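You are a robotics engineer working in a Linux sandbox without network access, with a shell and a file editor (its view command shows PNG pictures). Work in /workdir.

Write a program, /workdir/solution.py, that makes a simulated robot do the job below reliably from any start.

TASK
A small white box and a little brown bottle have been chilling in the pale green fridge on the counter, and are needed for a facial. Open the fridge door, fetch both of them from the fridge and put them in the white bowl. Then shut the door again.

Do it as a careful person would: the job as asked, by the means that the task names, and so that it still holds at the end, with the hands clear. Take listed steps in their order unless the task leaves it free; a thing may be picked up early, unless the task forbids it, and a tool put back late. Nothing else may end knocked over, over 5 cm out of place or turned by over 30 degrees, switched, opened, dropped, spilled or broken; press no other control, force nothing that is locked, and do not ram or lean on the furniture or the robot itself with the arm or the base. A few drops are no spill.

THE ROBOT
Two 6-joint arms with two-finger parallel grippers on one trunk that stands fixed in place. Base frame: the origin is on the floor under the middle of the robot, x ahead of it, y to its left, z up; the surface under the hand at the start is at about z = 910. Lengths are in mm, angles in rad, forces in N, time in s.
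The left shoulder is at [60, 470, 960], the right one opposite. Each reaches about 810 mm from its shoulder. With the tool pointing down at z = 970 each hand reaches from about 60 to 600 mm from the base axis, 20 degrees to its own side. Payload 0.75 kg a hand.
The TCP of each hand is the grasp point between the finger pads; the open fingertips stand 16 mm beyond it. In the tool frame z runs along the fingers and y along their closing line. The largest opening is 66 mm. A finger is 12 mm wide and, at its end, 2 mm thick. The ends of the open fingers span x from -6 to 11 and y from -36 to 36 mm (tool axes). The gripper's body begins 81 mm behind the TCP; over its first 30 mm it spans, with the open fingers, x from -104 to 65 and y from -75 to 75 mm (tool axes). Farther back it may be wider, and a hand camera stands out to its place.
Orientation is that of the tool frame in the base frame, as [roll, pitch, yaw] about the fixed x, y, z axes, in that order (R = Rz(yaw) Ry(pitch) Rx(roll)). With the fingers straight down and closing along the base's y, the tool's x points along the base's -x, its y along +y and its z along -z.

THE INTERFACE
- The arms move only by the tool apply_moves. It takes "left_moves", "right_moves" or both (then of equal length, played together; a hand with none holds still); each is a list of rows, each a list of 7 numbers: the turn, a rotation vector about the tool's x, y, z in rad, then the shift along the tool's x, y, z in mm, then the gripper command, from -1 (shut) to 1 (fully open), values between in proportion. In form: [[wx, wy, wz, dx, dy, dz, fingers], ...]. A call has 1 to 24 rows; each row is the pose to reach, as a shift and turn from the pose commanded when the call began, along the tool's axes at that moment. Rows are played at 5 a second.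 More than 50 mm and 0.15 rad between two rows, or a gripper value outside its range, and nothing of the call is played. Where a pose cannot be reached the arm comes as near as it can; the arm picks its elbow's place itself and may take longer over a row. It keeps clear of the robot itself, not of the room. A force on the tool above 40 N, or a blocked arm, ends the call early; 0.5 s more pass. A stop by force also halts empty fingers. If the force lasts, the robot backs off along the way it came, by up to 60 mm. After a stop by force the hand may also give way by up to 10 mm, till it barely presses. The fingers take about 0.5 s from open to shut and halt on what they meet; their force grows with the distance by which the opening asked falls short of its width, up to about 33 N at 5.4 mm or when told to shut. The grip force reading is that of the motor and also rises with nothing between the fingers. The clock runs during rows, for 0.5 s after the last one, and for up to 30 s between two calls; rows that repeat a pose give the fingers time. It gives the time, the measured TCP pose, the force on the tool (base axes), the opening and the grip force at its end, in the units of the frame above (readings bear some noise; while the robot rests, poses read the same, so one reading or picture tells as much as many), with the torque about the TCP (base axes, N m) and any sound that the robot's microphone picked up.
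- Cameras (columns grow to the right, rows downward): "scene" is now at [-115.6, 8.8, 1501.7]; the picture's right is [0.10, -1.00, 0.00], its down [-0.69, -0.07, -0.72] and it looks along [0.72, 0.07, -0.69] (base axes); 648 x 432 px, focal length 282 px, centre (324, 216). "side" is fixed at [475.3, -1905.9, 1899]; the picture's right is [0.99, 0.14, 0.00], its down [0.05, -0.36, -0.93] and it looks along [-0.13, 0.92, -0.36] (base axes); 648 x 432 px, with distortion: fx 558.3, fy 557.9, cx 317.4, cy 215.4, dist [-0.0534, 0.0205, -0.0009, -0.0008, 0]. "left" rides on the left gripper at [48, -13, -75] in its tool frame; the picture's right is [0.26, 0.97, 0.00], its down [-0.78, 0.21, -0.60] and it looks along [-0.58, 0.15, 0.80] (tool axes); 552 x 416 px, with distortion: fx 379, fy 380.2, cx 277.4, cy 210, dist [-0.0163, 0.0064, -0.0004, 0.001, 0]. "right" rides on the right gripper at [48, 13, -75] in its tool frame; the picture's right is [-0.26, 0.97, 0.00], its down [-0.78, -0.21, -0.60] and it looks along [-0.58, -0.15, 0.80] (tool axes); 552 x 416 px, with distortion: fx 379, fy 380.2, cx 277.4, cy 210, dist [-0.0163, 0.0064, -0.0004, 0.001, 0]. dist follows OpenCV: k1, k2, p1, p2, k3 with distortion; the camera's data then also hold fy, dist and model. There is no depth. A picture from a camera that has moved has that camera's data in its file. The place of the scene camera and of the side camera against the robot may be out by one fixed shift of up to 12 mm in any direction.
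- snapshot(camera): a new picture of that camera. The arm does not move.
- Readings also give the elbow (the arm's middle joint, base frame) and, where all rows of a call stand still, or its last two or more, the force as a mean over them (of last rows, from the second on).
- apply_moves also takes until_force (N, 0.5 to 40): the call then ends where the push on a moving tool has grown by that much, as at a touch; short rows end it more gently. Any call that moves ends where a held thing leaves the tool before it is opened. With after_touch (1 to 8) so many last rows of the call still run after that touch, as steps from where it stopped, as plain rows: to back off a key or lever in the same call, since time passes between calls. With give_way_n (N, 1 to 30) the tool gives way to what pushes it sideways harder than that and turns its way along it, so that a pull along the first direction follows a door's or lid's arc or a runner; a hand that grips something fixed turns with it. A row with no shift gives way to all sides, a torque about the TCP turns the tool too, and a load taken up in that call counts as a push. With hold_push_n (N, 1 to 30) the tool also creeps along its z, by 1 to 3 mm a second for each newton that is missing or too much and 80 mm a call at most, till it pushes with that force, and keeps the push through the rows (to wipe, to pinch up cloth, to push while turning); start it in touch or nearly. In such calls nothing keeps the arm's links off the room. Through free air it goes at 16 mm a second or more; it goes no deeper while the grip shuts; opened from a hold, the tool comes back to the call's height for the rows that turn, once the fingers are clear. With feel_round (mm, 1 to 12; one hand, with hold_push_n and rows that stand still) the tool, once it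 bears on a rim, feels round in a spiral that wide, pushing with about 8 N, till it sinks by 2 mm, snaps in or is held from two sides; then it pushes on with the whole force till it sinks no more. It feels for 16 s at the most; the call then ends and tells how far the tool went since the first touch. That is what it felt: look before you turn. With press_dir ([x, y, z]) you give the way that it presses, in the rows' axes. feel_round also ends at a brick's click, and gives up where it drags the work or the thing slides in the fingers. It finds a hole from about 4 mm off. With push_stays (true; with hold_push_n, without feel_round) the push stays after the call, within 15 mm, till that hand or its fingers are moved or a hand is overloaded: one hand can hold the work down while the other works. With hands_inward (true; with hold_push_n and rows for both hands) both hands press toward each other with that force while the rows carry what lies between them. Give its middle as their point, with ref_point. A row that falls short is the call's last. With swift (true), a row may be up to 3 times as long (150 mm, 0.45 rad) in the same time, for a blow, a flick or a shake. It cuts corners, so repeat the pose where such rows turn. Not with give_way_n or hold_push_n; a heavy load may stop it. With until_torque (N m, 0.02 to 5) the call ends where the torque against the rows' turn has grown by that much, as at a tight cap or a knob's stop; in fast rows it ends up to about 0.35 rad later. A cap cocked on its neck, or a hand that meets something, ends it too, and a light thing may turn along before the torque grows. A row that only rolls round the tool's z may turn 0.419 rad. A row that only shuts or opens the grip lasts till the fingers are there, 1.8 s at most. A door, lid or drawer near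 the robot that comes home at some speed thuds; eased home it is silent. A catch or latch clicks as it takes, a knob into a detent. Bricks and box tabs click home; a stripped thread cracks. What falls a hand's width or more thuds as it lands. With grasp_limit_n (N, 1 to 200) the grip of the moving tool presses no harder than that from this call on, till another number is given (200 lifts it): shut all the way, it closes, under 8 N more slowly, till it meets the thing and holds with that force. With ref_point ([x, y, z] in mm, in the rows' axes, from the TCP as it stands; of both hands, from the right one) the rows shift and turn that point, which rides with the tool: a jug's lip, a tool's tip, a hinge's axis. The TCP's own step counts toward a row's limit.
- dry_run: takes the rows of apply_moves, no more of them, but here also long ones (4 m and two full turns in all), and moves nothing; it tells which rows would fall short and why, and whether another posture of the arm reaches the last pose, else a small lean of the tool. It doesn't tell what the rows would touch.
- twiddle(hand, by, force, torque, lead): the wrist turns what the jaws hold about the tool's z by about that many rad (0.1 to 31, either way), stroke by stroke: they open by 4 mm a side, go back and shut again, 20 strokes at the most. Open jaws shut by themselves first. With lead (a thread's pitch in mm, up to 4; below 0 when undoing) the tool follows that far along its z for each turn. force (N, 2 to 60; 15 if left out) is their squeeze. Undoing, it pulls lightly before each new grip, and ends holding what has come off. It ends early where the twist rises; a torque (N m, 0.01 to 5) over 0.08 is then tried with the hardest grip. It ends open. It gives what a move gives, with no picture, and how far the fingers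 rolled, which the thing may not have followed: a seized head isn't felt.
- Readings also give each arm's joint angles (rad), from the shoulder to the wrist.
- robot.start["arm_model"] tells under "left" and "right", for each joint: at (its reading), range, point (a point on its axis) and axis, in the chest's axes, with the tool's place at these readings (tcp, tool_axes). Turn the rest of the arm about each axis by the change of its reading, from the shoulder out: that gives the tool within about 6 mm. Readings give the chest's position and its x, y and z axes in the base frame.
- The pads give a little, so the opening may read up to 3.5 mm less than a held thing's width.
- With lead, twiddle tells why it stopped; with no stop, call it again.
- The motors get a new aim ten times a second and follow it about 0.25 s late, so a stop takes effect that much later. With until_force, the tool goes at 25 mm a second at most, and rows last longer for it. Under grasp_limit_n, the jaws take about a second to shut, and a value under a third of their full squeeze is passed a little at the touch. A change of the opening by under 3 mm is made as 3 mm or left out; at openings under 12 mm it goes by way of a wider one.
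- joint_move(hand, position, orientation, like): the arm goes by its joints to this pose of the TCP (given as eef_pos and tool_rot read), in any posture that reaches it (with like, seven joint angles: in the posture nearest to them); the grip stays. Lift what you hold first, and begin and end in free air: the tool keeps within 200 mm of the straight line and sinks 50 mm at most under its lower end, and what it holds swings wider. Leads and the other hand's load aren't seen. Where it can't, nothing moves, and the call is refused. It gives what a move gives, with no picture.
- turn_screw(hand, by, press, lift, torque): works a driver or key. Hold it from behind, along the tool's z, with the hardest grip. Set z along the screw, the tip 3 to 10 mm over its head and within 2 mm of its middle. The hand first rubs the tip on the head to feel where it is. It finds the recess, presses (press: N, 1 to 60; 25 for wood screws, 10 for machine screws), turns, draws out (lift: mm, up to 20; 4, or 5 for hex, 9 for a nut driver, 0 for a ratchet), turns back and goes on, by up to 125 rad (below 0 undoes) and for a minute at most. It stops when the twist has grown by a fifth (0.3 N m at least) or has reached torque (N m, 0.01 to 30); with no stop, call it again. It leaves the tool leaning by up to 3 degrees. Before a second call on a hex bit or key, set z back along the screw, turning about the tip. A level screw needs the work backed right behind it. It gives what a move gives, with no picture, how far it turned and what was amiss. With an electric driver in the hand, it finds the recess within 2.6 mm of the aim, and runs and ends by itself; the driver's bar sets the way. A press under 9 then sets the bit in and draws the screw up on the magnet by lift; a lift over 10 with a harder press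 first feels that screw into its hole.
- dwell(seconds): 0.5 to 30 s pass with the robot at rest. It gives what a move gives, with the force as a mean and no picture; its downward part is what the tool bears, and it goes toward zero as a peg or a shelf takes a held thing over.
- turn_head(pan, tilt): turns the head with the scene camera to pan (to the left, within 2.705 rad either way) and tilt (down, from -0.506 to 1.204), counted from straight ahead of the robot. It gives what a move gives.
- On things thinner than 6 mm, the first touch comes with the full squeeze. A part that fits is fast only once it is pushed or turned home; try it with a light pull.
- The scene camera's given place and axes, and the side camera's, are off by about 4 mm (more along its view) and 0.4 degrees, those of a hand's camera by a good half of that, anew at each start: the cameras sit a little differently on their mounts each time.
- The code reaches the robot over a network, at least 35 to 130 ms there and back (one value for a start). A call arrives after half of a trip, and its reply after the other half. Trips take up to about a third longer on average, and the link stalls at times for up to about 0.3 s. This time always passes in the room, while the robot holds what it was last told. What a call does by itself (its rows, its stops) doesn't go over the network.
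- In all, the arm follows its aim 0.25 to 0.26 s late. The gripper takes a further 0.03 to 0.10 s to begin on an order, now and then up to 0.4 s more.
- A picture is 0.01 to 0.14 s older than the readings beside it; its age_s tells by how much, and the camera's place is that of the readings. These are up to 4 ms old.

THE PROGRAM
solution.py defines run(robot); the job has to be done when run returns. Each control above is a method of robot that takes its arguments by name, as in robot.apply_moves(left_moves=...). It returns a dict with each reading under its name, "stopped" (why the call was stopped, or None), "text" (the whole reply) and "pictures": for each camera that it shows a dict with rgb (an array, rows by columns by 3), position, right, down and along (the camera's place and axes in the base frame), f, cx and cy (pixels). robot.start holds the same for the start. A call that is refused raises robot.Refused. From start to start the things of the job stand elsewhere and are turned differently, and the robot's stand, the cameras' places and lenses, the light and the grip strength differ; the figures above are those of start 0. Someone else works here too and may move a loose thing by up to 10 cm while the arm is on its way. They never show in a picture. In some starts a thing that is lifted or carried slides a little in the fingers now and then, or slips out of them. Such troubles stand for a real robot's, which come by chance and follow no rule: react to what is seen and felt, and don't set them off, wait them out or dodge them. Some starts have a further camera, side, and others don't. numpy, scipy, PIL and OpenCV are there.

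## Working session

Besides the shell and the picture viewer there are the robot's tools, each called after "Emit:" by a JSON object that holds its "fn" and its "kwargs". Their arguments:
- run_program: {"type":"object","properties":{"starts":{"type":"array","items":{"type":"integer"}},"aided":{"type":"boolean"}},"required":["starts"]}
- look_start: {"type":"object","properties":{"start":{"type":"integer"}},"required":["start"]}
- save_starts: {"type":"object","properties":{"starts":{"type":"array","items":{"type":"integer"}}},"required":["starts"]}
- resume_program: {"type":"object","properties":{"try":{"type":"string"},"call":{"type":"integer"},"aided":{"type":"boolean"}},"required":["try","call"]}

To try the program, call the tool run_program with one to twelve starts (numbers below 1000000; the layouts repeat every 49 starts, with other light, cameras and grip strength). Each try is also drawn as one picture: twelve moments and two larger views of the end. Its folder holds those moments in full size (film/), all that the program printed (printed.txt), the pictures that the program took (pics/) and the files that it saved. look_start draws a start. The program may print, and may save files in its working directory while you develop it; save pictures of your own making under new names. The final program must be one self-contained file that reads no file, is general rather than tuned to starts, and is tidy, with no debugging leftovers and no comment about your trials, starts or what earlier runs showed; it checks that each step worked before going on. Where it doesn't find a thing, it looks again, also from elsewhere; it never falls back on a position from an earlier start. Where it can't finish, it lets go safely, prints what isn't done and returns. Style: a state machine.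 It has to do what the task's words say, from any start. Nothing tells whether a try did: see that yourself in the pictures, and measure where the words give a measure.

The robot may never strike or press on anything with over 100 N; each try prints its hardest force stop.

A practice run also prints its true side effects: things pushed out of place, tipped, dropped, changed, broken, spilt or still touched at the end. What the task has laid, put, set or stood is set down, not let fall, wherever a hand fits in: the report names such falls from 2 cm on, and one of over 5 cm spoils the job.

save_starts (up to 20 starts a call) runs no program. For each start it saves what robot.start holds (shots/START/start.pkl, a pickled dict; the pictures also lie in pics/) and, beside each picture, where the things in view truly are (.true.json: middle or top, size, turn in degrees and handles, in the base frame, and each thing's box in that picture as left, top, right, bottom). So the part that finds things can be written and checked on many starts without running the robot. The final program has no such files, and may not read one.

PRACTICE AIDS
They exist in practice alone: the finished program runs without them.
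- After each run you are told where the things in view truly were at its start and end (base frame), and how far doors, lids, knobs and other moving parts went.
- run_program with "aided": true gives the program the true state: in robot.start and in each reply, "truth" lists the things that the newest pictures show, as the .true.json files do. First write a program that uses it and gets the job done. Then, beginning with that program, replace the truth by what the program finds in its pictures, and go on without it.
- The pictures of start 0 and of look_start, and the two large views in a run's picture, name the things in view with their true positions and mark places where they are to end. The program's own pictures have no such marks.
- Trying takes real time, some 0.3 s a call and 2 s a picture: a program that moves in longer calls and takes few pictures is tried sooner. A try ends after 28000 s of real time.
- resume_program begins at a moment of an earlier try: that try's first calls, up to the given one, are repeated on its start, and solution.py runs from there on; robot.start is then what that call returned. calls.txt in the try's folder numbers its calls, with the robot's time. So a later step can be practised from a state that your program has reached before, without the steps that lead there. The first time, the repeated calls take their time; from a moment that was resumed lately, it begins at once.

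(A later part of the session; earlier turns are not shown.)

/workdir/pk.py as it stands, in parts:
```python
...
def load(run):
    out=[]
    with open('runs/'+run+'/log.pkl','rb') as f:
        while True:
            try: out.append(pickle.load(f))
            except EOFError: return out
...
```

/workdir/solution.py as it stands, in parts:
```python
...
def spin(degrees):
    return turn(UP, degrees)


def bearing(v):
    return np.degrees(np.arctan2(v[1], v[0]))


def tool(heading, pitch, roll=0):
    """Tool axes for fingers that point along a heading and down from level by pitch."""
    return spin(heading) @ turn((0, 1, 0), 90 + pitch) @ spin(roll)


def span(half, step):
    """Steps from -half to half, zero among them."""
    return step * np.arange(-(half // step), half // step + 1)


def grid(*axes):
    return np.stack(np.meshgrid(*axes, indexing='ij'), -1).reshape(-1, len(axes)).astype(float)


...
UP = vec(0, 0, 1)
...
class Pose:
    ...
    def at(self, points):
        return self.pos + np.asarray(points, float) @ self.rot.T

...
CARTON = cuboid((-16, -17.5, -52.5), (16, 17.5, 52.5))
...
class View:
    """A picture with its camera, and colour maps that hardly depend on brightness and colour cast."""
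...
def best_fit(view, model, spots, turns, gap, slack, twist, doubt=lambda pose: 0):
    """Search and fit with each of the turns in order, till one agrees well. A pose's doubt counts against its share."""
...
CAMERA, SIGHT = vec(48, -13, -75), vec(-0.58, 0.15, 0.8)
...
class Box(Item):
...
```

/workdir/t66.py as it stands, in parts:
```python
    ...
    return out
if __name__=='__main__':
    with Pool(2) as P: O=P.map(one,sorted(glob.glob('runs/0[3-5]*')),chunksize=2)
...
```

View /workdir/m.png

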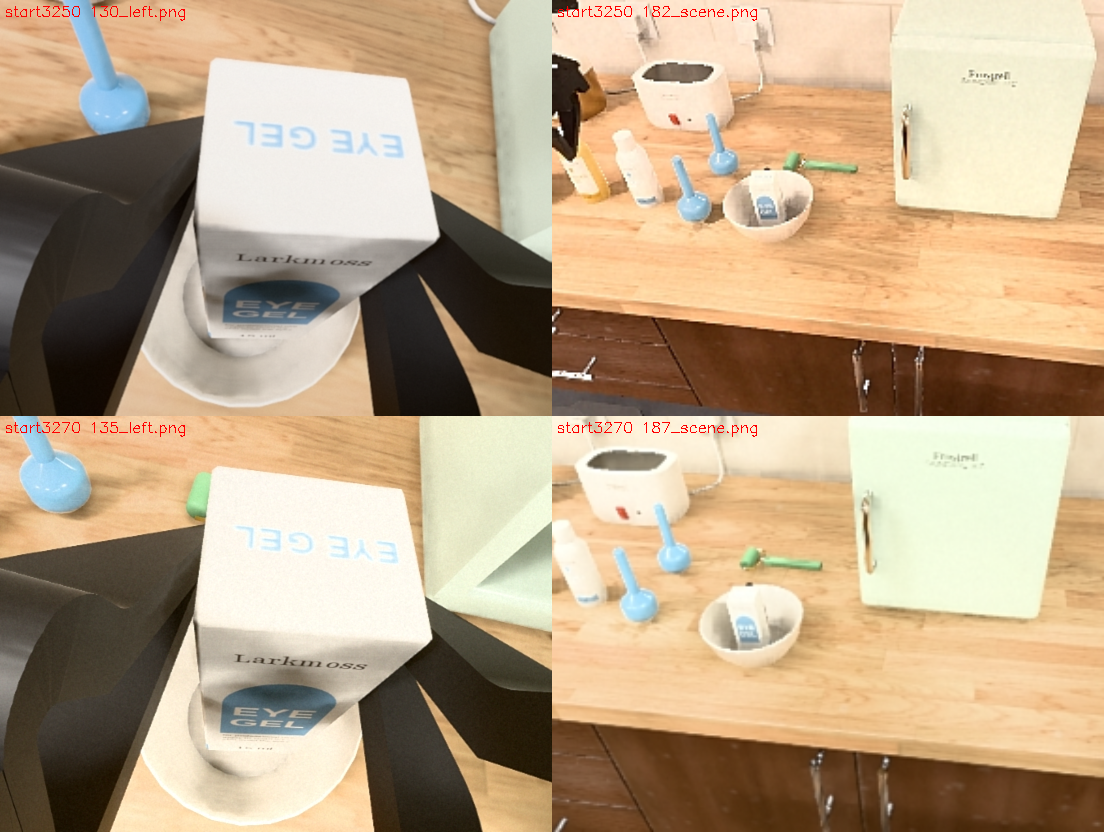

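Emit:
{"fn": "run_program", "kwargs": {"starts": [3235,3239,3243,3247,3251,3255,3259,3263,3267,3271,3275,3279]}}

```text
start 3235: the program ran to its end; ended at 208 s after 162 calls; force stops 0; side effects: none; picture: runs/071_start3235/film.png
truly, at the start (base frame, mm): skincare fridge door middle [513.0, 1.0, 1070.0], turned to 0.0 degrees (shut 0.0, open 115.0); manicure soak bowl middle [487.0, 298.0, 938.0], turned -177.0 degrees
truly, at the end (base frame, mm): skincare fridge door middle [511.0, 4.0, 1070.0], turned to 0.0 degrees (shut 0.0, open 115.0); lavender oil bottle middle [506.0, 302.0, 961.0], turned 109.0 degrees; manicure soak bowl middle [487.0, 298.0, 938.0], turned -177.0 degrees; eye gel box middle [466.0, 296.0, 966.0], turned 98.0 degrees; cooling globe middle [450.0, 460.0, 972.0], turned 90.0 degrees; coconut oil bottle middle [480.0, 560.0, 979.0], turned -90.0 degrees; almond oil bottle middle [480.0, 660.0, 979.0], turned -90.0 degrees; cooling globe middle [570.0, 460.0, 972.0], turned 90.0 degrees; jade roller stone middle [600.0, 345.0, 921.0], turned to 1.6 degrees (shut 0.0, open 360.0)
truly, parts that move: skincare fridge door turns from 0 (shut) to 115 (open) degrees: 0 at the start, 0 to 96.2 on the way, 0 at the end; jade roller stone turns from 0 (shut) to 360 (open) degrees: 1.6 at the start, 1.6 to 1.6 on the way, 1.6 at the end; massage oil warmer power switch turns from -10 (shut) to 10 (open) degrees: -10 at the start, -10 to -10 on the way, -10 at the end
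Both are in the bowl and the door is shut.

start 3239: the program ran to its end; ended at 219 s after 175 calls; force stops 0; side effects: none; picture: runs/071_start3239/film.png
truly, at the start (base frame, mm): skincare fridge door middle [463.0, -49.0, 1070.0], turned to 0.0 degrees (shut 0.0, open 115.0); manicure soak bowl middle [414.0, 183.0, 938.0], turned 96.0 degrees; coconut oil bottle middle [430.0, 510.0, 979.0], turned -90.0 degrees; cooling globe middle [400.0, 410.0, 972.0], turned 90.0 degrees; almond oil bottle middle [430.0, 610.0, 979.0], turned -90.0 degrees; cooling globe middle [520.0, 410.0, 972.0], turned 90.0 degrees; teal wax pot middle [400.0, 730.0, 954.0], turned 90.0 degrees; jade roller stone middle [550.0, 295.0, 921.0], turned to 1.6 degrees (shut 0.0, open 360.0); massage oil warmer power switch middle [626.0, 555.0, 945.0], turned to -10.0 degrees (shut -10.0, open 10.0); skincare fridge middle [620.0, -50.0, 1065.0], turned -90.0 degrees; jade roller middle [550.0, 233.0, 918.0], turned -180.0 degrees; massage oil warmer middle [680.0, 550.0, 965.0], turned -90.0 degrees
truly, at the end (base frame, mm): skincare fridge door middle [461.0, -48.0, 1070.0], turned to 0.0 degrees (shut 0.0, open 115.0); lavender oil bottle middle [438.0, 181.0, 960.0], turned 89.0 degrees; manicure soak bowl middle [414.0, 184.0, 938.0], turned 96.0 degrees; eye gel box middle [378.0, 204.0, 984.0], turned -30.0 degrees; coconut oil bottle middle [430.0, 510.0, 979.0], turned -90.0 degrees; cooling globe middle [400.0, 410.0, 972.0], turned 90.0 degrees; almond oil bottle middle [430.0, 610.0, 979.0], turned -90.0 degrees; cooling globe middle [520.0, 410.0, 972.0], turned 90.0 degrees; teal wax pot middle [400.0, 730.0, 954.0], turned 90.0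 degrees; jade roller stone middle [550.0, 295.0, 921.0], turned to 1.6 degrees (shut 0.0, open 360.0); skincare fridge power switch middle [528.0, -189.0, 960.0], turned to -10.0 degrees (shut -10.0, open 10.0)
truly, parts that move: skincare fridge door turns from 0 (shut) to 115 (open) degrees: 0 at the start, 0 to 95.5 on the way, 0 at the end; jade roller stone turns from 0 (shut) to 360 (open) degrees: 1.6 at the start, 1.6 to 1.6 on the way, 1.6 at the end; massage oil warmer power switch turns from -10 (shut) to 10 (open) degrees: -10 at the start, -10 to -10 on the way, -10 at the end; skincare fridge power switch turns from -10 (shut) to 10 (open) degrees: -10 at the start, -10 to -10 on the way, -10 at the end
place: the box slipped out of the fingers
Both are in the bowl and the door is shut.

start 3243: the program ran to its end; ended at 193 s after 165 calls; force stops 0; side effects: none; picture: runs/071_start3243/film.png
truly, at the start (base frame, mm): skincare fridge door middle [513.0, 1.0, 1070.0], turned to 0.0 degrees (shut 0.0, open 115.0); manicure soak bowl middle [367.0, 246.0, 938.0], turned 69.0 degrees; skincare fridge power switch middle [580.0, -139.0, 960.0], turned to -10.0 degrees (shut -10.0, open 10.0); cooling globe middle [450.0, 460.0, 972.0], turned 90.0 degrees; jade roller middle [600.0, 283.0, 918.0], turned 180.0 degrees
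truly, at the end (base frame, mm): skincare fridge door middle [512.0, 1.0, 1070.0], turned to 0.0 degrees (shut 0.0, open 115.0); lavender oil bottle middle [392.0, 240.0, 960.0], turned 98.0 degrees; manicure soak bowl middle [367.0, 246.0, 938.0], turned 69.0 degrees; eye gel box middle [347.0, 250.0, 966.0], turned 80.0 degrees; cooling globe middle [450.0, 460.0, 972.0], turned 90.0 degrees; coconut oil bottle middle [480.0, 560.0, 979.0], turned -90.0 degrees; almond oil bottle middle [480.0, 660.0, 979.0], turned -90.0 degrees; cooling globe middle [570.0, 460.0, 972.0], turned 90.0 degrees; jade roller stone middle [600.0, 345.0, 921.0], turned to 1.6 degrees (shut 0.0, open 360.0)
truly, parts that move: skincare fridge door turns from 0 (shut) to 115 (open) degrees: 0 at the start, 0 to 97 on the way, 0 at the end; skincare fridge power switch turns from -10 (shut) to 10 (open) degrees: -10 at the start, -10 to -10 on the way, -10 at the end; jade roller stone turns from 0 (shut) to 360 (open) degrees: 1.6 at the start, 1.6 to 1.6 on the way, 1.6 at the end
Both are in the bowl and the door is shut.

start 3247: the program ran to its end; ended at 184 s after 145 calls; force stops 0; side effects: none; picture: runs/071_start3247/film.png
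truly, at the start (base frame, mm): skincare fridge door middle [463.0, -49.0, 1070.0], turned to 0.0 degrees (shut 0.0, open 115.0); manicure soak bowl middle [349.0, 223.0, 938.0], turned 117.0 degrees; skincare fridge power switch middle [530.0, -189.0, 960.0], turned to -10.0 degrees (shut -10.0, open 10.0); jade roller middle [550.0, 233.0, 918.0], turned -180.0 degrees; cooling globe middle [400.0, 410.0, 972.0], turned 90.0 degrees; skincare fridge middle [620.0, -50.0, 1065.0], turned -90.0 degrees; jade roller stone middle [550.0, 295.0, 921.0], turned to 1.6 degrees (shut 0.0, open 360.0)
truly, at the end (base frame, mm): skincare fridge door middle [462.0, -50.0, 1070.0], turned to 0.0 degrees (shut 0.0, open 115.0); lavender oil bottle middle [366.0, 222.0, 960.0], turned 92.0 degrees; manicure soak bowl middle [349.0, 223.0, 938.0], turned 117.0 degrees; eye gel box middle [329.0, 222.0, 966.0], turned 87.0 degrees; coconut oil bottle middle [430.0, 510.0, 979.0], turned -90.0 degrees; cooling globe middle [400.0, 410.0, 972.0], turned 90.0 degrees; almond oil bottle middle [430.0, 610.0, 979.0], turned -90.0 degrees; cooling globe middle [520.0, 410.0, 972.0], turned 90.0 degrees; teal wax pot middle [400.0, 730.0, 954.0], turned 90.0 degrees; jade roller stone middle [550.0, 295.0, 921.0], turned to 1.6 degrees (shut 0.0, open 360.0); skincare fridge power switch middle [530.0, -190.0, 960.0], turned to -10.0 degrees (shut -10.0, open 10.0)
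truly, parts that move: skincare fridge door turns from 0 (shut) to 115 (open) degrees: 0 at the start, 0 to 98 on the way, 0 at the end; skincare fridge power switch turns from -10 (shut) to 10 (open) degrees: -10 at the start, -10 to -10 on the way, -10 at the end; jade roller stone turns from 0 (shut) to 360 (open) degrees: 1.6 at the start, 1.6 to 1.6 on the way, 1.6 at the end
Both are in the bowl and the door is shut.

start 3251: the program ran to its end; ended at 204 s after 167 calls; force stops 0; side effects: none; picture: runs/071_start3251/film.png
truly, at the start (base frame, mm): skincare fridge door middle [563.0, 1.0, 1070.0], turned to 0.0 degrees (shut 0.0, open 115.0); manicure soak bowl middle [404.0, 213.0, 938.0], turned 94.0 degrees; cooling globe middle [500.0, 460.0, 972.0], turned 90.0 degrees; skincare fridge power switch middle [630.0, -139.0, 960.0], turned to -10.0 degrees (shut -10.0, open 10.0); jade roller middle [650.0, 283.0, 918.0], turned 180.0 degrees
truly, at the end (base frame, mm): skincare fridge door middle [562.0, 1.0, 1070.0], turned to 0.0 degrees (shut 0.0, open 115.0); lavender oil bottle middle [425.0, 208.0, 960.0], turned 95.0 degrees; manicure soak bowl middle [404.0, 213.0, 938.0], turned 94.0 degrees; eye gel box middle [385.0, 210.0, 966.0], turned 103.0 degrees; cooling globe middle [500.0, 460.0, 972.0], turned 90.0 degrees; coconut oil bottle middle [530.0, 560.0, 979.0], turned -90.0 degrees; almond oil bottle middle [530.0, 660.0, 979.0], turned -90.0 degrees; cooling globe middle [620.0, 460.0, 972.0], turned 90.0 degrees
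truly, parts that move: skincare fridge door turns from 0 (shut) to 115 (open) degrees: 0 at the start, 0 to 95.3 on the way, 0 at the end; skincare fridge power switch turns from -10 (shut) to 10 (open) degrees: -10 at the start, -10 to -10 on the way, -10 at the end; jade roller stone turns from 0 (shut) to 360 (open) degrees: 1.6 at the start, 1.6 to 1.6 on the way, 1.6 at the end
Both are in the bowl and the door is shut.

start 3255: the program ran to its end; ended at 187 s after 150 calls; force stops 0; side effects: none; picture: runs/071_start3255/film.png
truly, at the start (base frame, mm): skincare fridge door middle [463.0, -49.0, 1070.0], turned to 0.0 degrees (shut 0.0, open 115.0); manicure soak bowl middle [428.0, 245.0, 938.0], turned 172.0 degrees; coconut oil bottle middle [430.0, 510.0, 979.0], turned -90.0 degrees; cooling globe middle [400.0, 410.0, 972.0], turned 90.0 degrees; almond oil bottle middle [430.0, 610.0, 979.0], turned -90.0 degrees; cooling globe middle [520.0, 410.0, 972.0], turned 90.0 degrees; teal wax pot middle [400.0, 730.0, 954.0], turned 90.0 degrees; jade roller stone middle [550.0, 295.0, 921.0], turned to 1.6 degrees (shut 0.0, open 360.0); skincare fridge middle [620.0, -50.0, 1065.0], turned -90.0 degrees; massage oil warmer power switch middle [626.0, 555.0, 945.0], turned to -10.0 degrees (shut -10.0, open 10.0); jade roller middle [550.0, 233.0, 918.0], turned 180.0 degrees; massage oil warmer middle [680.0, 550.0, 965.0], turned -90.0 degrees
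truly, at the end (base frame, mm): skincare fridge door middle [462.0, -51.0, 1070.0], turned to 0.0 degrees (shut 0.0, open 115.0); lavender oil bottle middle [449.0, 240.0, 961.0], turned 99.0 degrees; manicure soak bowl middle [428.0, 245.0, 938.0], turned 172.0 degrees; eye gel box middle [410.0, 239.0, 966.0], turned 105.0 degrees; coconut oil bottle middle [430.0, 510.0, 979.0], turned -90.0 degrees; cooling globe middle [400.0, 410.0, 972.0], turned 90.0 degrees; almond oil bottle middle [430.0, 610.0, 979.0], turned -90.0 degrees; cooling globe middle [520.0, 410.0, 972.0], turned 90.0 degrees; teal wax pot middle [400.0, 730.0, 954.0], turned 90.0 degrees; jade roller stone middle [550.0, 295.0, 921.0], turned to 1.6 degrees (shut 0.0, open 360.0); skincare fridge power switch middle [531.0, -190.0, 960.0], turned to -10.0 degrees (shut -10.0, open 10.0)
truly, parts that move: skincare fridge door turns from 0 (shut) to 115 (open) degrees: 0 at the start, 0 to 100.1 on the way, 0 at the end; jade roller stone turns from 0 (shut) to 360 (open) degrees: 1.6 at the start, 1.6 to 1.6 on the way, 1.6 at the end; massage oil warmer power switch turns from -10 (shut) to 10 (open) degrees: -10 at the start, -10 to -10 on the way, -10 at the end; skincare fridge power switch turns from -10 (shut) to 10 (open) degrees: -10 at the start, -10 to -10 on the way, -10 at the end
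Both are in the bowl and the door is shut.

start 3259: the program ran to its end; ended at 208 s after 161 calls; force stops 0; side effects: none; picture: runs/071_start3259/film.png
truly, at the start (base frame, mm): skincare fridge door middle [513.0, 1.0, 1070.0], turned to 0.0 degrees (shut 0.0, open 115.0); manicure soak bowl middle [438.0, 317.0, 938.0], turned -150.0 degrees; skincare fridge power switch middle [580.0, -139.0, 960.0], turned to -10.0 degrees (shut -10.0, open 10.0); cooling globe middle [450.0, 460.0, 972.0], turned 90.0 degrees; skincare fridge middle [670.0, 0.0, 1065.0], turned -90.0 degrees; jade roller middle [600.0, 283.0, 918.0], turned 180.0 degrees
truly, at the end (base frame, mm): skincare fridge door middle [512.0, 1.0, 1070.0], turned to 0.0 degrees (shut 0.0, open 115.0); lavender oil bottle middle [454.0, 316.0, 961.0], turned 110.0 degrees; manicure soak bowl middle [438.0, 317.0, 938.0], turned -150.0 degrees; eye gel box middle [422.0, 314.0, 966.0], turned 98.0 degrees; cooling globe middle [450.0, 460.0, 972.0], turned 90.0 degrees; coconut oil bottle middle [480.0, 560.0, 979.0], turned -90.0 degrees; almond oil bottle middle [480.0, 660.0, 979.0], turned -90.0 degrees; cooling globe middle [570.0, 460.0, 972.0], turned 90.0 degrees; jade roller stone middle [600.0, 345.0, 921.0], turned to 1.6 degrees (shut 0.0, open 360.0)
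truly, parts that move: skincare fridge door turns from 0 (shut) to 115 (open) degrees: 0 at the start, 0 to 98.3 on the way, 0 at the end; skincare fridge power switch turns from -10 (shut) to 10 (open) degrees: -10 at the start, -10 to -10 on the way, -10 at the end; jade roller stone turns from 0 (shut) to 360 (open) degrees: 1.6 at the start, 1.6 to 1.6 on the way, 1.6 at the end; massage oil warmer power switch turns from -10 (shut) to 10 (open) degrees: -10 at the start, -10 to -10 on the way, -10 at the end
Both are in the bowl and the door is shut.

start 3263: the program ran to its end; ended at 187 s after 147 calls; force stops 0; side effects: none; picture: runs/071_start3263/film.png
truly, at the start (base frame, mm): skincare fridge door middle [513.0, -99.0, 1070.0], turned to 0.0 degrees (shut 0.0, open 115.0); manicure soak bowl middle [405.0, 193.0, 938.0], turned -114.0 degrees; eye gel box middle [550.0, -120.0, 1010.0], turned 90.0 degrees; coconut oil bottle middle [480.0, 460.0, 979.0], turned -90.0 degrees; almond oil bottle middle [480.0, 560.0, 979.0], turned -90.0 degrees; cooling globe middle [450.0, 360.0, 972.0], turned 90.0 degrees; teal wax pot middle [450.0, 680.0, 954.0], turned 90.0 degrees; cooling globe middle [570.0, 360.0, 972.0], turned 90.0 degrees; skincare fridge power switch middle [580.0, -239.0, 960.0], turned to -10.0 degrees (shut -10.0, open 10.0); skincare fridge middle [670.0, -100.0, 1065.0], turned -90.0 degrees; massage oil warmer power switch middle [676.0, 505.0, 945.0], turned to -10.0 degrees (shut -10.0, open 10.0); jade roller stone middle [600.0, 245.0, 921.0], turned to 1.6 degrees (shut 0.0, open 360.0)
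truly, at the end (base frame, mm): skincare fridge door middle [507.0, -86.0, 1070.0], turned to 0.0 degrees (shut 0.0, open 115.0); lavender oil bottle middle [427.0, 190.0, 961.0], turned 94.0 degrees; manicure soak bowl middle [405.0, 193.0, 938.0], turned -114.0 degrees; eye gel box middle [388.0, 186.0, 966.0], turned 113.0 degrees; coconut oil bottle middle [480.0, 460.0, 979.0], turned -90.0 degrees; cooling globe middle [450.0, 360.0, 972.0], turned 90.0 degrees; almond oil bottle middle [480.0, 560.0, 979.0], turned -90.0 degrees; teal wax pot middle [450.0, 680.0, 954.0], turned 90.0 degrees; cooling globe middle [570.0, 360.0, 972.0], turned 90.0 degrees; skincare fridge power switch middle [566.0, -230.0, 960.0], turned to -10.0 degrees (shut -10.0, open 10.0)
truly, parts that move: skincare fridge door turns from 0 (shut) to 115 (open) degrees: 0 at the start, 0 to 97.2 on the way, 0 at the end; skincare fridge power switch turns from -10 (shut) to 10 (open) degrees: -10 at the start, -10 to -10 on the way, -10 at the end; massage oil warmer power switch turns from -10 (shut) to 10 (open) degrees: -10 at the start, -10 to -10 on the way, -10 at the end; jade roller stone turns from 0 (shut) to 360 (open) degrees: 1.6 at the start, 1.6 to 1.6 on the way, 1.6 at the end
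Both are in the bowl and the door is shut.

start 3267: the program ran to its end; ended at 187 s after 161 calls; force stops 0; side effects: none; picture: runs/071_start3267/film.png
truly, at the start (base frame, mm): skincare fridge door middle [513.0, 1.0, 1070.0], turned to 0.0 degrees (shut 0.0, open 115.0); manicure soak bowl middle [375.0, 282.0, 938.0], turned 41.0 degrees; eye gel box middle [550.0, -20.0, 1010.0], turned 90.0 degrees
truly, at the end (base frame, mm): skincare fridge door middle [512.0, 2.0, 1070.0], turned to 0.0 degrees (shut 0.0, open 115.0); lavender oil bottle middle [397.0, 278.0, 960.0], turned 99.0 degrees; manicure soak bowl middle [375.0, 282.0, 938.0], turned 41.0 degrees; eye gel box middle [356.0, 287.0, 966.0], turned 90.0 degrees; cooling globe middle [450.0, 460.0, 972.0], turned 90.0 degrees; coconut oil bottle middle [480.0, 560.0, 979.0], turned -90.0 degrees; almond oil bottle middle [480.0, 660.0, 979.0], turned -90.0 degrees; cooling globe middle [570.0, 460.0, 972.0], turned 90.0 degrees; jade roller stone middle [600.0, 345.0, 921.0], turned to 1.6 degrees (shut 0.0, open 360.0)
truly, parts that move: skincare fridge door turns from 0 (shut) to 115 (open) degrees: 0 at the start, 0 to 96.1 on the way, 0 at the end; jade roller stone turns from 0 (shut) to 360 (open) degrees: 1.6 at the start, 1.6 to 1.6 on the way, 1.6 at the end; skincare fridge power switch turns from -10 (shut) to 10 (open) degrees: -10 at the start, -10 to -10 on the way, -10 at the end; massage oil warmer power switch turns from -10 (shut) to 10 (open) degrees: -10 at the start, -10 to -10 on the way, -10 at the end
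Both are in the bowl and the door is shut.

start 3271: the program ran to its end; ended at 177 s after 140 calls; force stops 0; side effects: none; picture: runs/071_start3271/film.png
truly, at the start (base frame, mm): skincare fridge door middle [463.0, -49.0, 1070.0], turned to 0.0 degrees (shut 0.0, open 115.0); manicure soak bowl middle [350.0, 259.0, 938.0], turned -55.0 degrees; cooling globe middle [400.0, 410.0, 972.0], turned 90.0 degrees; jade roller middle [550.0, 233.0, 918.0], turned -180.0 degrees; skincare fridge middle [620.0, -50.0, 1065.0], turned -90.0 degrees; jade roller stone middle [550.0, 295.0, 921.0], turned to 1.6 degrees (shut 0.0, open 360.0)
truly, at the end (base frame, mm): skincare fridge door middle [462.0, -49.0, 1070.0], turned to 0.0 degrees (shut 0.0, open 115.0); lavender oil bottle middle [375.0, 258.0, 960.0], turned 98.0 degrees; manicure soak bowl middle [350.0, 259.0, 938.0], turned -55.0 degrees; eye gel box middle [337.0, 257.0, 966.0], turned 106.0 degrees; coconut oil bottle middle [430.0, 510.0, 979.0], turned -90.0 degrees; cooling globe middle [400.0, 410.0, 972.0], turned 90.0 degrees; almond oil bottle middle [430.0, 610.0, 979.0], turned -90.0 degrees; cooling globe middle [520.0, 410.0, 972.0], turned 90.0 degrees; teal wax pot middle [400.0, 730.0, 954.0], turned 90.0 degrees; jade roller stone middle [550.0, 295.0, 921.0], turned to 1.6 degrees (shut 0.0, open 360.0)
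truly, parts that move: skincare fridge door turns from 0 (shut) to 115 (open) degrees: 0 at the start, 0 to 95.8 on the way, 0 at the end; jade roller stone turns from 0 (shut) to 360 (open) degrees: 1.6 at the start, 1.6 to 1.6 on the way, 1.6 at the end; massage oil warmer power switch turns from -10 (shut) to 10 (open) degrees: -10 at the start, -10 to -10 on the way, -10 at the end; skincare fridge power switch turns from -10 (shut) to 10 (open) degrees: -10 at the start, -10 to -10 on the way, -10 at the end
Both are in the bowl and the door is shut.

start 3275: the program ran to its end; ended at 173 s after 146 calls; force stops 0; side effects: none; picture: runs/071_start3275/film.png
truly, at the start (base frame, mm): skincare fridge door middle [463.0, -49.0, 1070.0], turned to 0.0 degrees (shut 0.0, open 115.0); manicure soak bowl middle [300.0, 212.0, 938.0], turned 47.0 degrees; coconut oil bottle middle [430.0, 510.0, 979.0], turned -90.0 degrees; cooling globe middle [400.0, 410.0, 972.0], turned 90.0 degrees; almond oil bottle middle [430.0, 610.0, 979.0], turned -90.0 degrees; cooling globe middle [520.0, 410.0, 972.0], turned 90.0 degrees; skincare fridge power switch middle [530.0, -189.0, 960.0], turned to -10.0 degrees (shut -10.0, open 10.0); teal wax pot middle [400.0, 730.0, 954.0], turned 90.0 degrees; jade roller stone middle [550.0, 295.0, 921.0], turned to 1.6 degrees (shut 0.0, open 360.0); massage oil warmer power switch middle [626.0, 555.0, 945.0], turned to -10.0 degrees (shut -10.0, open 10.0); skincare fridge middle [620.0, -50.0, 1065.0], turned -90.0 degrees; jade roller middle [550.0, 233.0, 918.0], turned 180.0 degrees; massage oil warmer middle [680.0, 550.0, 965.0], turned -90.0 degrees
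truly, at the end (base frame, mm): skincare fridge door middle [460.0, -49.0, 1070.0], turned to 0.0 degrees (shut 0.0, open 115.0); lavender oil bottle middle [316.0, 202.0, 960.0], turned 86.0 degrees; manicure soak bowl middle [300.0, 212.0, 938.0], turned 47.0 degrees; eye gel box middle [281.0, 216.0, 966.0], turned 76.0 degrees; coconut oil bottle middle [430.0, 510.0, 979.0], turned -90.0 degrees; cooling globe middle [400.0, 410.0, 972.0], turned 90.0 degrees; almond oil bottle middle [430.0, 610.0, 979.0], turned -90.0 degrees; cooling globe middle [520.0, 410.0, 972.0], turned 90.0 degrees; teal wax pot middle [400.0, 730.0, 954.0], turned 90.0 degrees; jade roller stone middle [550.0, 295.0, 921.0], turned to 1.6 degrees (shut 0.0, open 360.0); skincare fridge power switch middle [527.0, -189.0, 960.0], turned to -10.0 degrees (shut -10.0, open 10.0)
truly, parts that move: skincare fridge door turns from 0 (shut) to 115 (open) degrees: 0 at the start, 0 to 97.2 on the way, 0 at the end; skincare fridge power switch turns from -10 (shut) to 10 (open) degrees: -10 at the start, -10 to -10 on the way, -10 at the end; jade roller stone turns from 0 (shut) to 360 (open) degrees: 1.6 at the start, 1.6 to 1.6 on the way, 1.6 at the end; massage oil warmer power switch turns from -10 (shut) to 10 (open) degrees: -10 at the start, -10 to -10 on the way, -10 at the end
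Both are in the bowl and the door is shut.

start 3279: the program ran to its end; ended at 175 s after 144 calls; force stops 0; side effects: none; picture: runs/071_start3279/film.png
truly, at the start (base frame, mm): skincare fridge door middle [463.0, -49.0, 1070.0], turned to 0.0 degrees (shut 0.0, open 115.0); manicure soak bowl middle [336.0, 200.0, 938.0], turned -145.0 degrees; coconut oil bottle middle [430.0, 510.0, 979.0], turned -90.0 degrees; cooling globe middle [400.0, 410.0, 972.0], turned 90.0 degrees; almond oil bottle middle [430.0, 610.0, 979.0], turned -90.0 degrees; skincare fridge power switch middle [530.0, -189.0, 960.0], turned to -10.0 degrees (shut -10.0, open 10.0); cooling globe middle [520.0, 410.0, 972.0], turned 90.0 degrees; teal wax pot middle [400.0, 730.0, 954.0], turned 90.0 degrees; skincare fridge middle [620.0, -50.0, 1065.0], turned -90.0 degrees; jade roller stone middle [550.0, 295.0, 921.0], turned to 1.6 degrees (shut 0.0, open 360.0); massage oil warmer power switch middle [626.0, 555.0, 945.0], turned to -10.0 degrees (shut -10.0, open 10.0); jade roller middle [550.0, 233.0, 918.0], turned 180.0 degrees; massage oil warmer middle [680.0, 550.0, 965.0], turned -90.0 degrees
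truly, at the end (base frame, mm): skincare fridge door middle [459.0, -46.0, 1070.0], turned to 0.0 degrees (shut 0.0, open 115.0); lavender oil bottle middle [363.0, 192.0, 961.0], turned 88.0 degrees; manicure soak bowl middle [336.0, 200.0, 938.0], turned -145.0 degrees; eye gel box middle [317.0, 199.0, 966.0], turned 91.0 degrees; coconut oil bottle middle [430.0, 510.0, 979.0], turned -90.0 degrees; cooling globe middle [400.0, 410.0, 972.0], turned 90.0 degrees; almond oil bottle middle [430.0, 610.0, 979.0], turned -90.0 degrees; cooling globe middle [520.0, 410.0, 972.0], turned 90.0 degrees; teal wax pot middle [400.0, 730.0, 954.0], turned 90.0 degrees; jade roller stone middle [550.0, 295.0, 921.0], turned to 1.6 degrees (shut 0.0, open 360.0)
truly, parts that move: skincare fridge door turns from 0 (shut) to 115 (open) degrees: 0 at the start, 0 to 97.6 on the way, 0 at the end; skincare fridge power switch turns from -10 (shut) to 10 (open) degrees: -10 at the start, -10 to -10 on the way, -10 at the end; jade roller stone turns from 0 (shut) to 360 (open) degrees: 1.6 at the start, 1.6 to 1.6 on the way, 1.6 at the end; massage oil warmer power switch turns from -10 (shut) to 10 (open) degrees: -10 at the start, -10 to -10 on the way, -10 at the end
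Both are in the bowl and the door is shut.
```

View /workdir/runs/071_start3239/film.png

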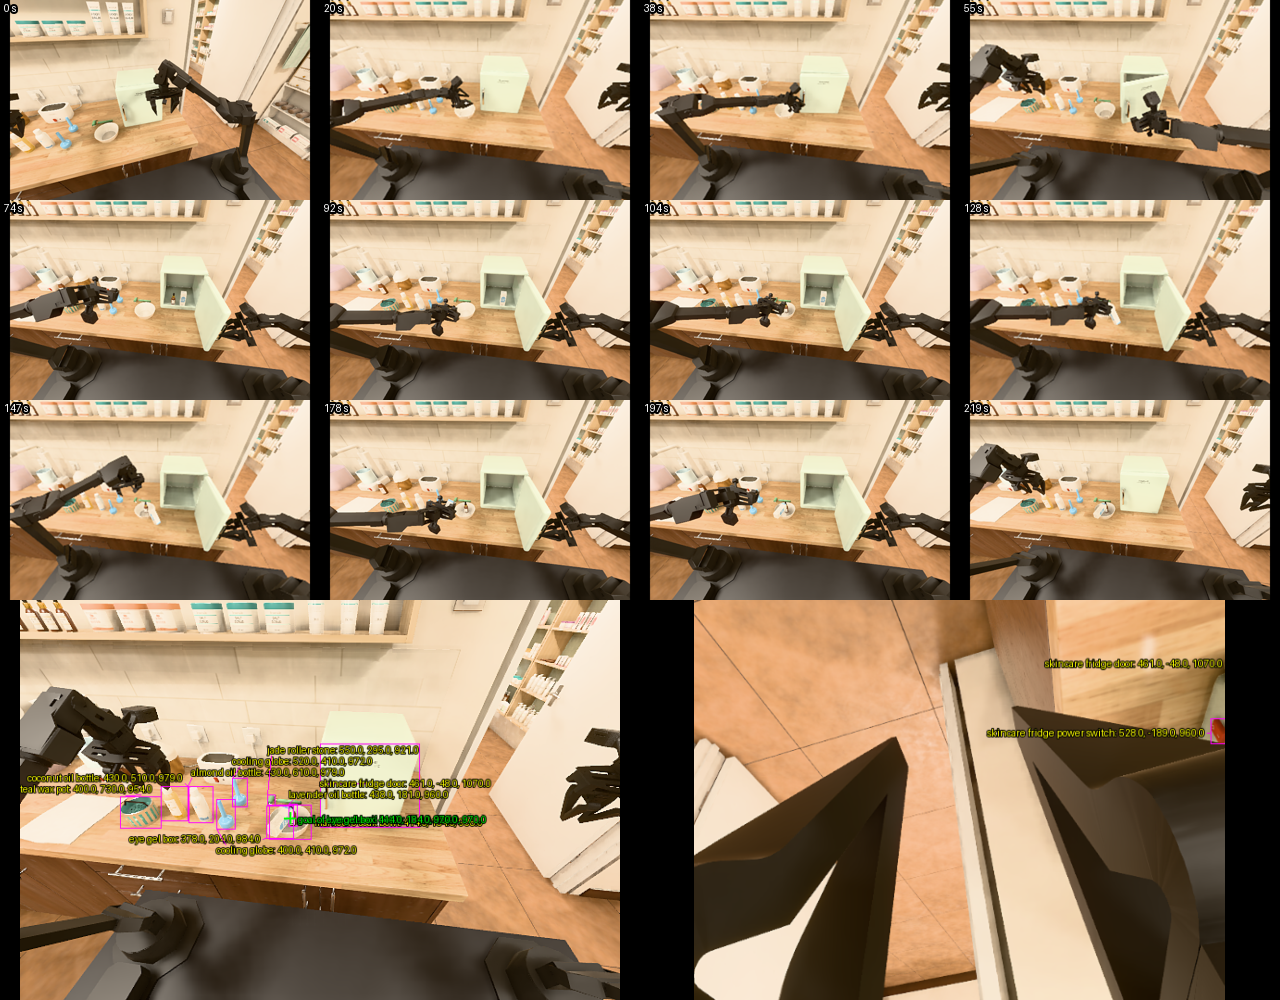

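```bash
cd /workdir && ls runs/071_start3239/pics | grep png | tail -28 | tr '\n' ' '; sed -n 100,150p runs/071_start3239/calls.txt | tr '\n' ';'
```

```text
080_left.png 082_left.png 092_scene.png 093_left.png 095_scene.png 096_left.png 104_scene.png 105_left.png 109_scene.png 112_left.png 115_left.png 117_left.png 131_scene.png 133_scene.png 134_left.png 137_scene.png 139_left.png 145_left.png 148_left.png 150_left.png 165_scene.png 166_left.png 168_scene.png 169_left.png 177_scene.png 178_left.png 182_scene.png 199_scene.png 100 114.9 s snapshot;101 116.2 s apply_moves;102 116.2 s snapshot;103 117.6 s apply_moves;104 118.6 s apply_moves;105 121.3 s apply_moves;106 122.5 s apply_moves;107 123.4 s apply_moves;108 125.0 s apply_moves;109 125.8 s apply_moves;110 128.5 s apply_moves;111 129.8 s apply_moves;112 131.4 s apply_moves;113 132.5 s apply_moves;114 132.6 s snapshot;115 134.5 s apply_moves;116 134.5 s snapshot;117 134.7 s snapshot;118 136.3 s apply_moves;119 137.5 s apply_moves;120 137.6 s snapshot;121 139.4 s apply_moves;122 139.4 s snapshot;123 141.2 s apply_moves;124 142.4 s apply_moves;125 146.6 s joint_move;126 148.7 s apply_moves;127 148.8 s snapshot;128 151.4 s apply_moves;129 152.4 s apply_moves;130 152.4 s snapshot;131 154.0 s apply_moves;132 154.1 s snapshot;133 155.6 s apply_moves;134 160.0 s apply_moves;135 161.2 s apply_moves;136 163.1 s apply_moves;137 164.3 s apply_moves;138 165.7 s apply_moves;139 171.1 s apply_moves;140 176.1 s apply_moves;141 177.2 s apply_moves;142 178.4 s apply_moves;143 178.4 s snapshot;144 178.5 s snapshot;145 182.0 s apply_moves;146 182.0 s snapshot;147 182.1 s snapshot;148 185.5 s apply_moves;149 186.5 s apply_moves;150 188.5 s apply_moves;
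```

```bash
cd /workdir && python3 - <<'EOF'
import cv2,numpy as np
d='runs/071_start3239/pics/'
ims=[]
for f in ['109_scene','117_left','150_left','166_left','169_left','178_left','182_scene','199_scene','131_scene']:
    im=cv2.imread(d+f+'.png')
    if 'scene' in f: im=im[180:300,220:380]
    im=cv2.resize(im,(460,346),interpolation=cv2.INTER_CUBIC); cv2.putText(im,f,(4,16),0,0.5,(0,0,255),1); ims.append(im)
cv2.imwrite('m.png',np.vstack([np.hstack(ims[i:i+3]) for i in range(0,len(ims),3)]))
EOF
```

```text
(no output)
```

View /workdir/m.png

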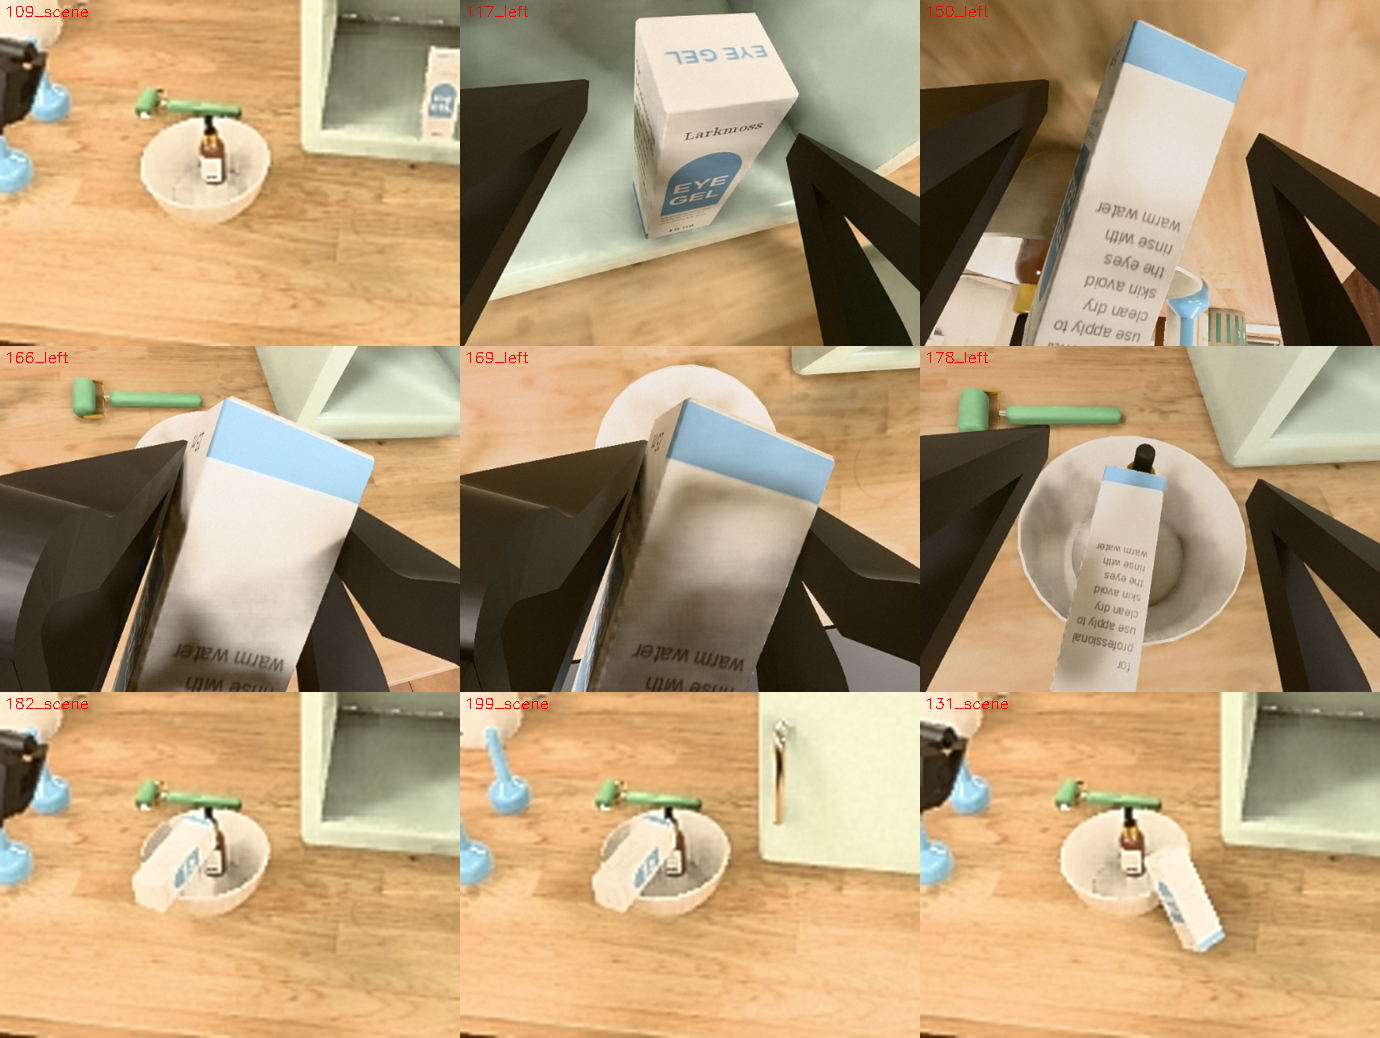

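```bash
cd /workdir && cat runs/071_start3239/pics/166_left.json; echo; cat > t70.py <<'EOF'
import json,numpy as np,cv2
from solution import *
def pic(run,n):
    d=json.load(open('runs/%s/pics/%s.json'%(run,n))); d['rgb']=cv2.imread('runs/%s/pics/%s.png'%(run,n))[...,::-1]; return d
def hand(v):
    A=np.array([[0.26,0.97,0],[-0.78,0.21,-0.6],[-0.58,0.15,0.8]]);u,_,vt=np.linalg.svd(A);A=u@vt
    R=v.axes.T@A; return Pose(v.pos-R@CAMERA,R)
if __name__=='__main__':
    np.set_printoptions(precision=1,suppress=True)
    for n in ('145_left','148_left','150_left','166_left','169_left','178_left'):
        v=View(pic('071_start3239',n));h=hand(v)
        print(n,h.pos,'heading %.0f pitch %.0f'%(bearing(h.rot[:,2]),-np.degrees(np.arcsin(h.rot[2,2]))))
    for n in ('166_left','169_left'):
        v=View(pic('071_start3239',n));h=hand(v);item=Box()
        for nm,m in (('full',item.in_hand),('paper',[('paper',CARTON)]),('lid+paper',item.in_hand[:2])):
            model=[(a,p-UP*item.grip_height) for a,p in m];o=[]
            for lean in range(-42,90,7):
                turns=[h.rot@tool(0,lean,180).T@spin(b) for b in (0,7)]
                s,q=best_fit(v,model,h.at(grid(np.arange(-18,28,3),span(3,3),np.arange(-18,28,3))),turns,9,4,(4,4,4))
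                o.append('%d:%.2f'%(lean,q))
            print(n,nm,*o)
EOF
python3 t70.py
```

```text
{"position": [269.1, 249.2, 1175.5], "right": [-0.1373, -0.9642, 0.2269], "down": [-0.8926, 0.0211, -0.4503], "along": [0.4295, -0.2644, -0.8635], "f": 379.0, "cx": 277.4, "cy": 210.0, "fy": 380.2, "dist": [-0.0163, 0.0064, -0.0004, 0.001, 0], "model": "radial", "age_s": 0.013}
145_left [ 316.8   66.5 1011.6] heading 42 pitch 65
148_left [339.7  94.3 979.7] heading 57 pitch 65
150_left [343.6 101.5 952.5] heading 64 pitch 65
166_left [ 312.1  225.  1100.2] heading -14 pitch 25
169_left [ 407.4  201.9 1115.5] heading -15 pitch 65
178_left [ 380.1  207.7 1062. ] heading -14 pitch 26
166_left full -42:0.25 -35:0.32 -28:0.19 -21:0.21 -14:0.24 -7:0.24 0:0.21 7:0.24 14:0.22 21:0.17 28:0.20 35:0.41 42:0.39 49:0.44 56:0.41 63:0.41 70:0.37 77:0.32 84:0.32
166_left paper -42:0.29 -35:0.54 -28:0.54 -21:0.55 -14:0.48 -7:0.56 0:0.56 7:0.48 14:0.29 21:0.28 28:0.24 35:0.24 42:0.28 49:0.43 56:0.41 63:0.41 70:0.58 77:0.55 84:0.33
166_left lid+paper -42:0.35 -35:0.44 -28:0.32 -21:0.32 -14:0.31 -7:0.31 0:0.25 7:0.29 14:0.26 21:0.19 28:0.23 35:0.47 42:0.50 49:0.52 56:0.48 63:0.47 70:0.43 77:0.37 84:0.39
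169_left full -42:0.20 -35:0.18 -28:0.19 -21:0.20 -14:0.18 -7:0.21 0:0.22 7:0.27 14:0.28 21:0.27 28:0.23 35:0.23 42:0.23 49:0.40 56:0.40 63:0.38 70:0.39 77:0.31 84:0.33
169_left paper -42:0.21 -35:0.43 -28:0.41 -21:0.51 -14:0.50 -7:0.24 0:0.21 7:0.17 14:0.22 21:0.20 28:0.20 35:0.24 42:0.35 49:0.37 56:0.50 63:0.51 70:0.45 77:0.50 84:0.47
169_left lid+paper -42:0.32 -35:0.39 -28:0.28 -21:0.41 -14:0.26 -7:0.27 0:0.26 7:0.32 14:0.32 21:0.29 28:0.28 35:0.24 42:0.27 49:0.45 56:0.46 63:0.44 70:0.47 77:0.38 84:0.39
```

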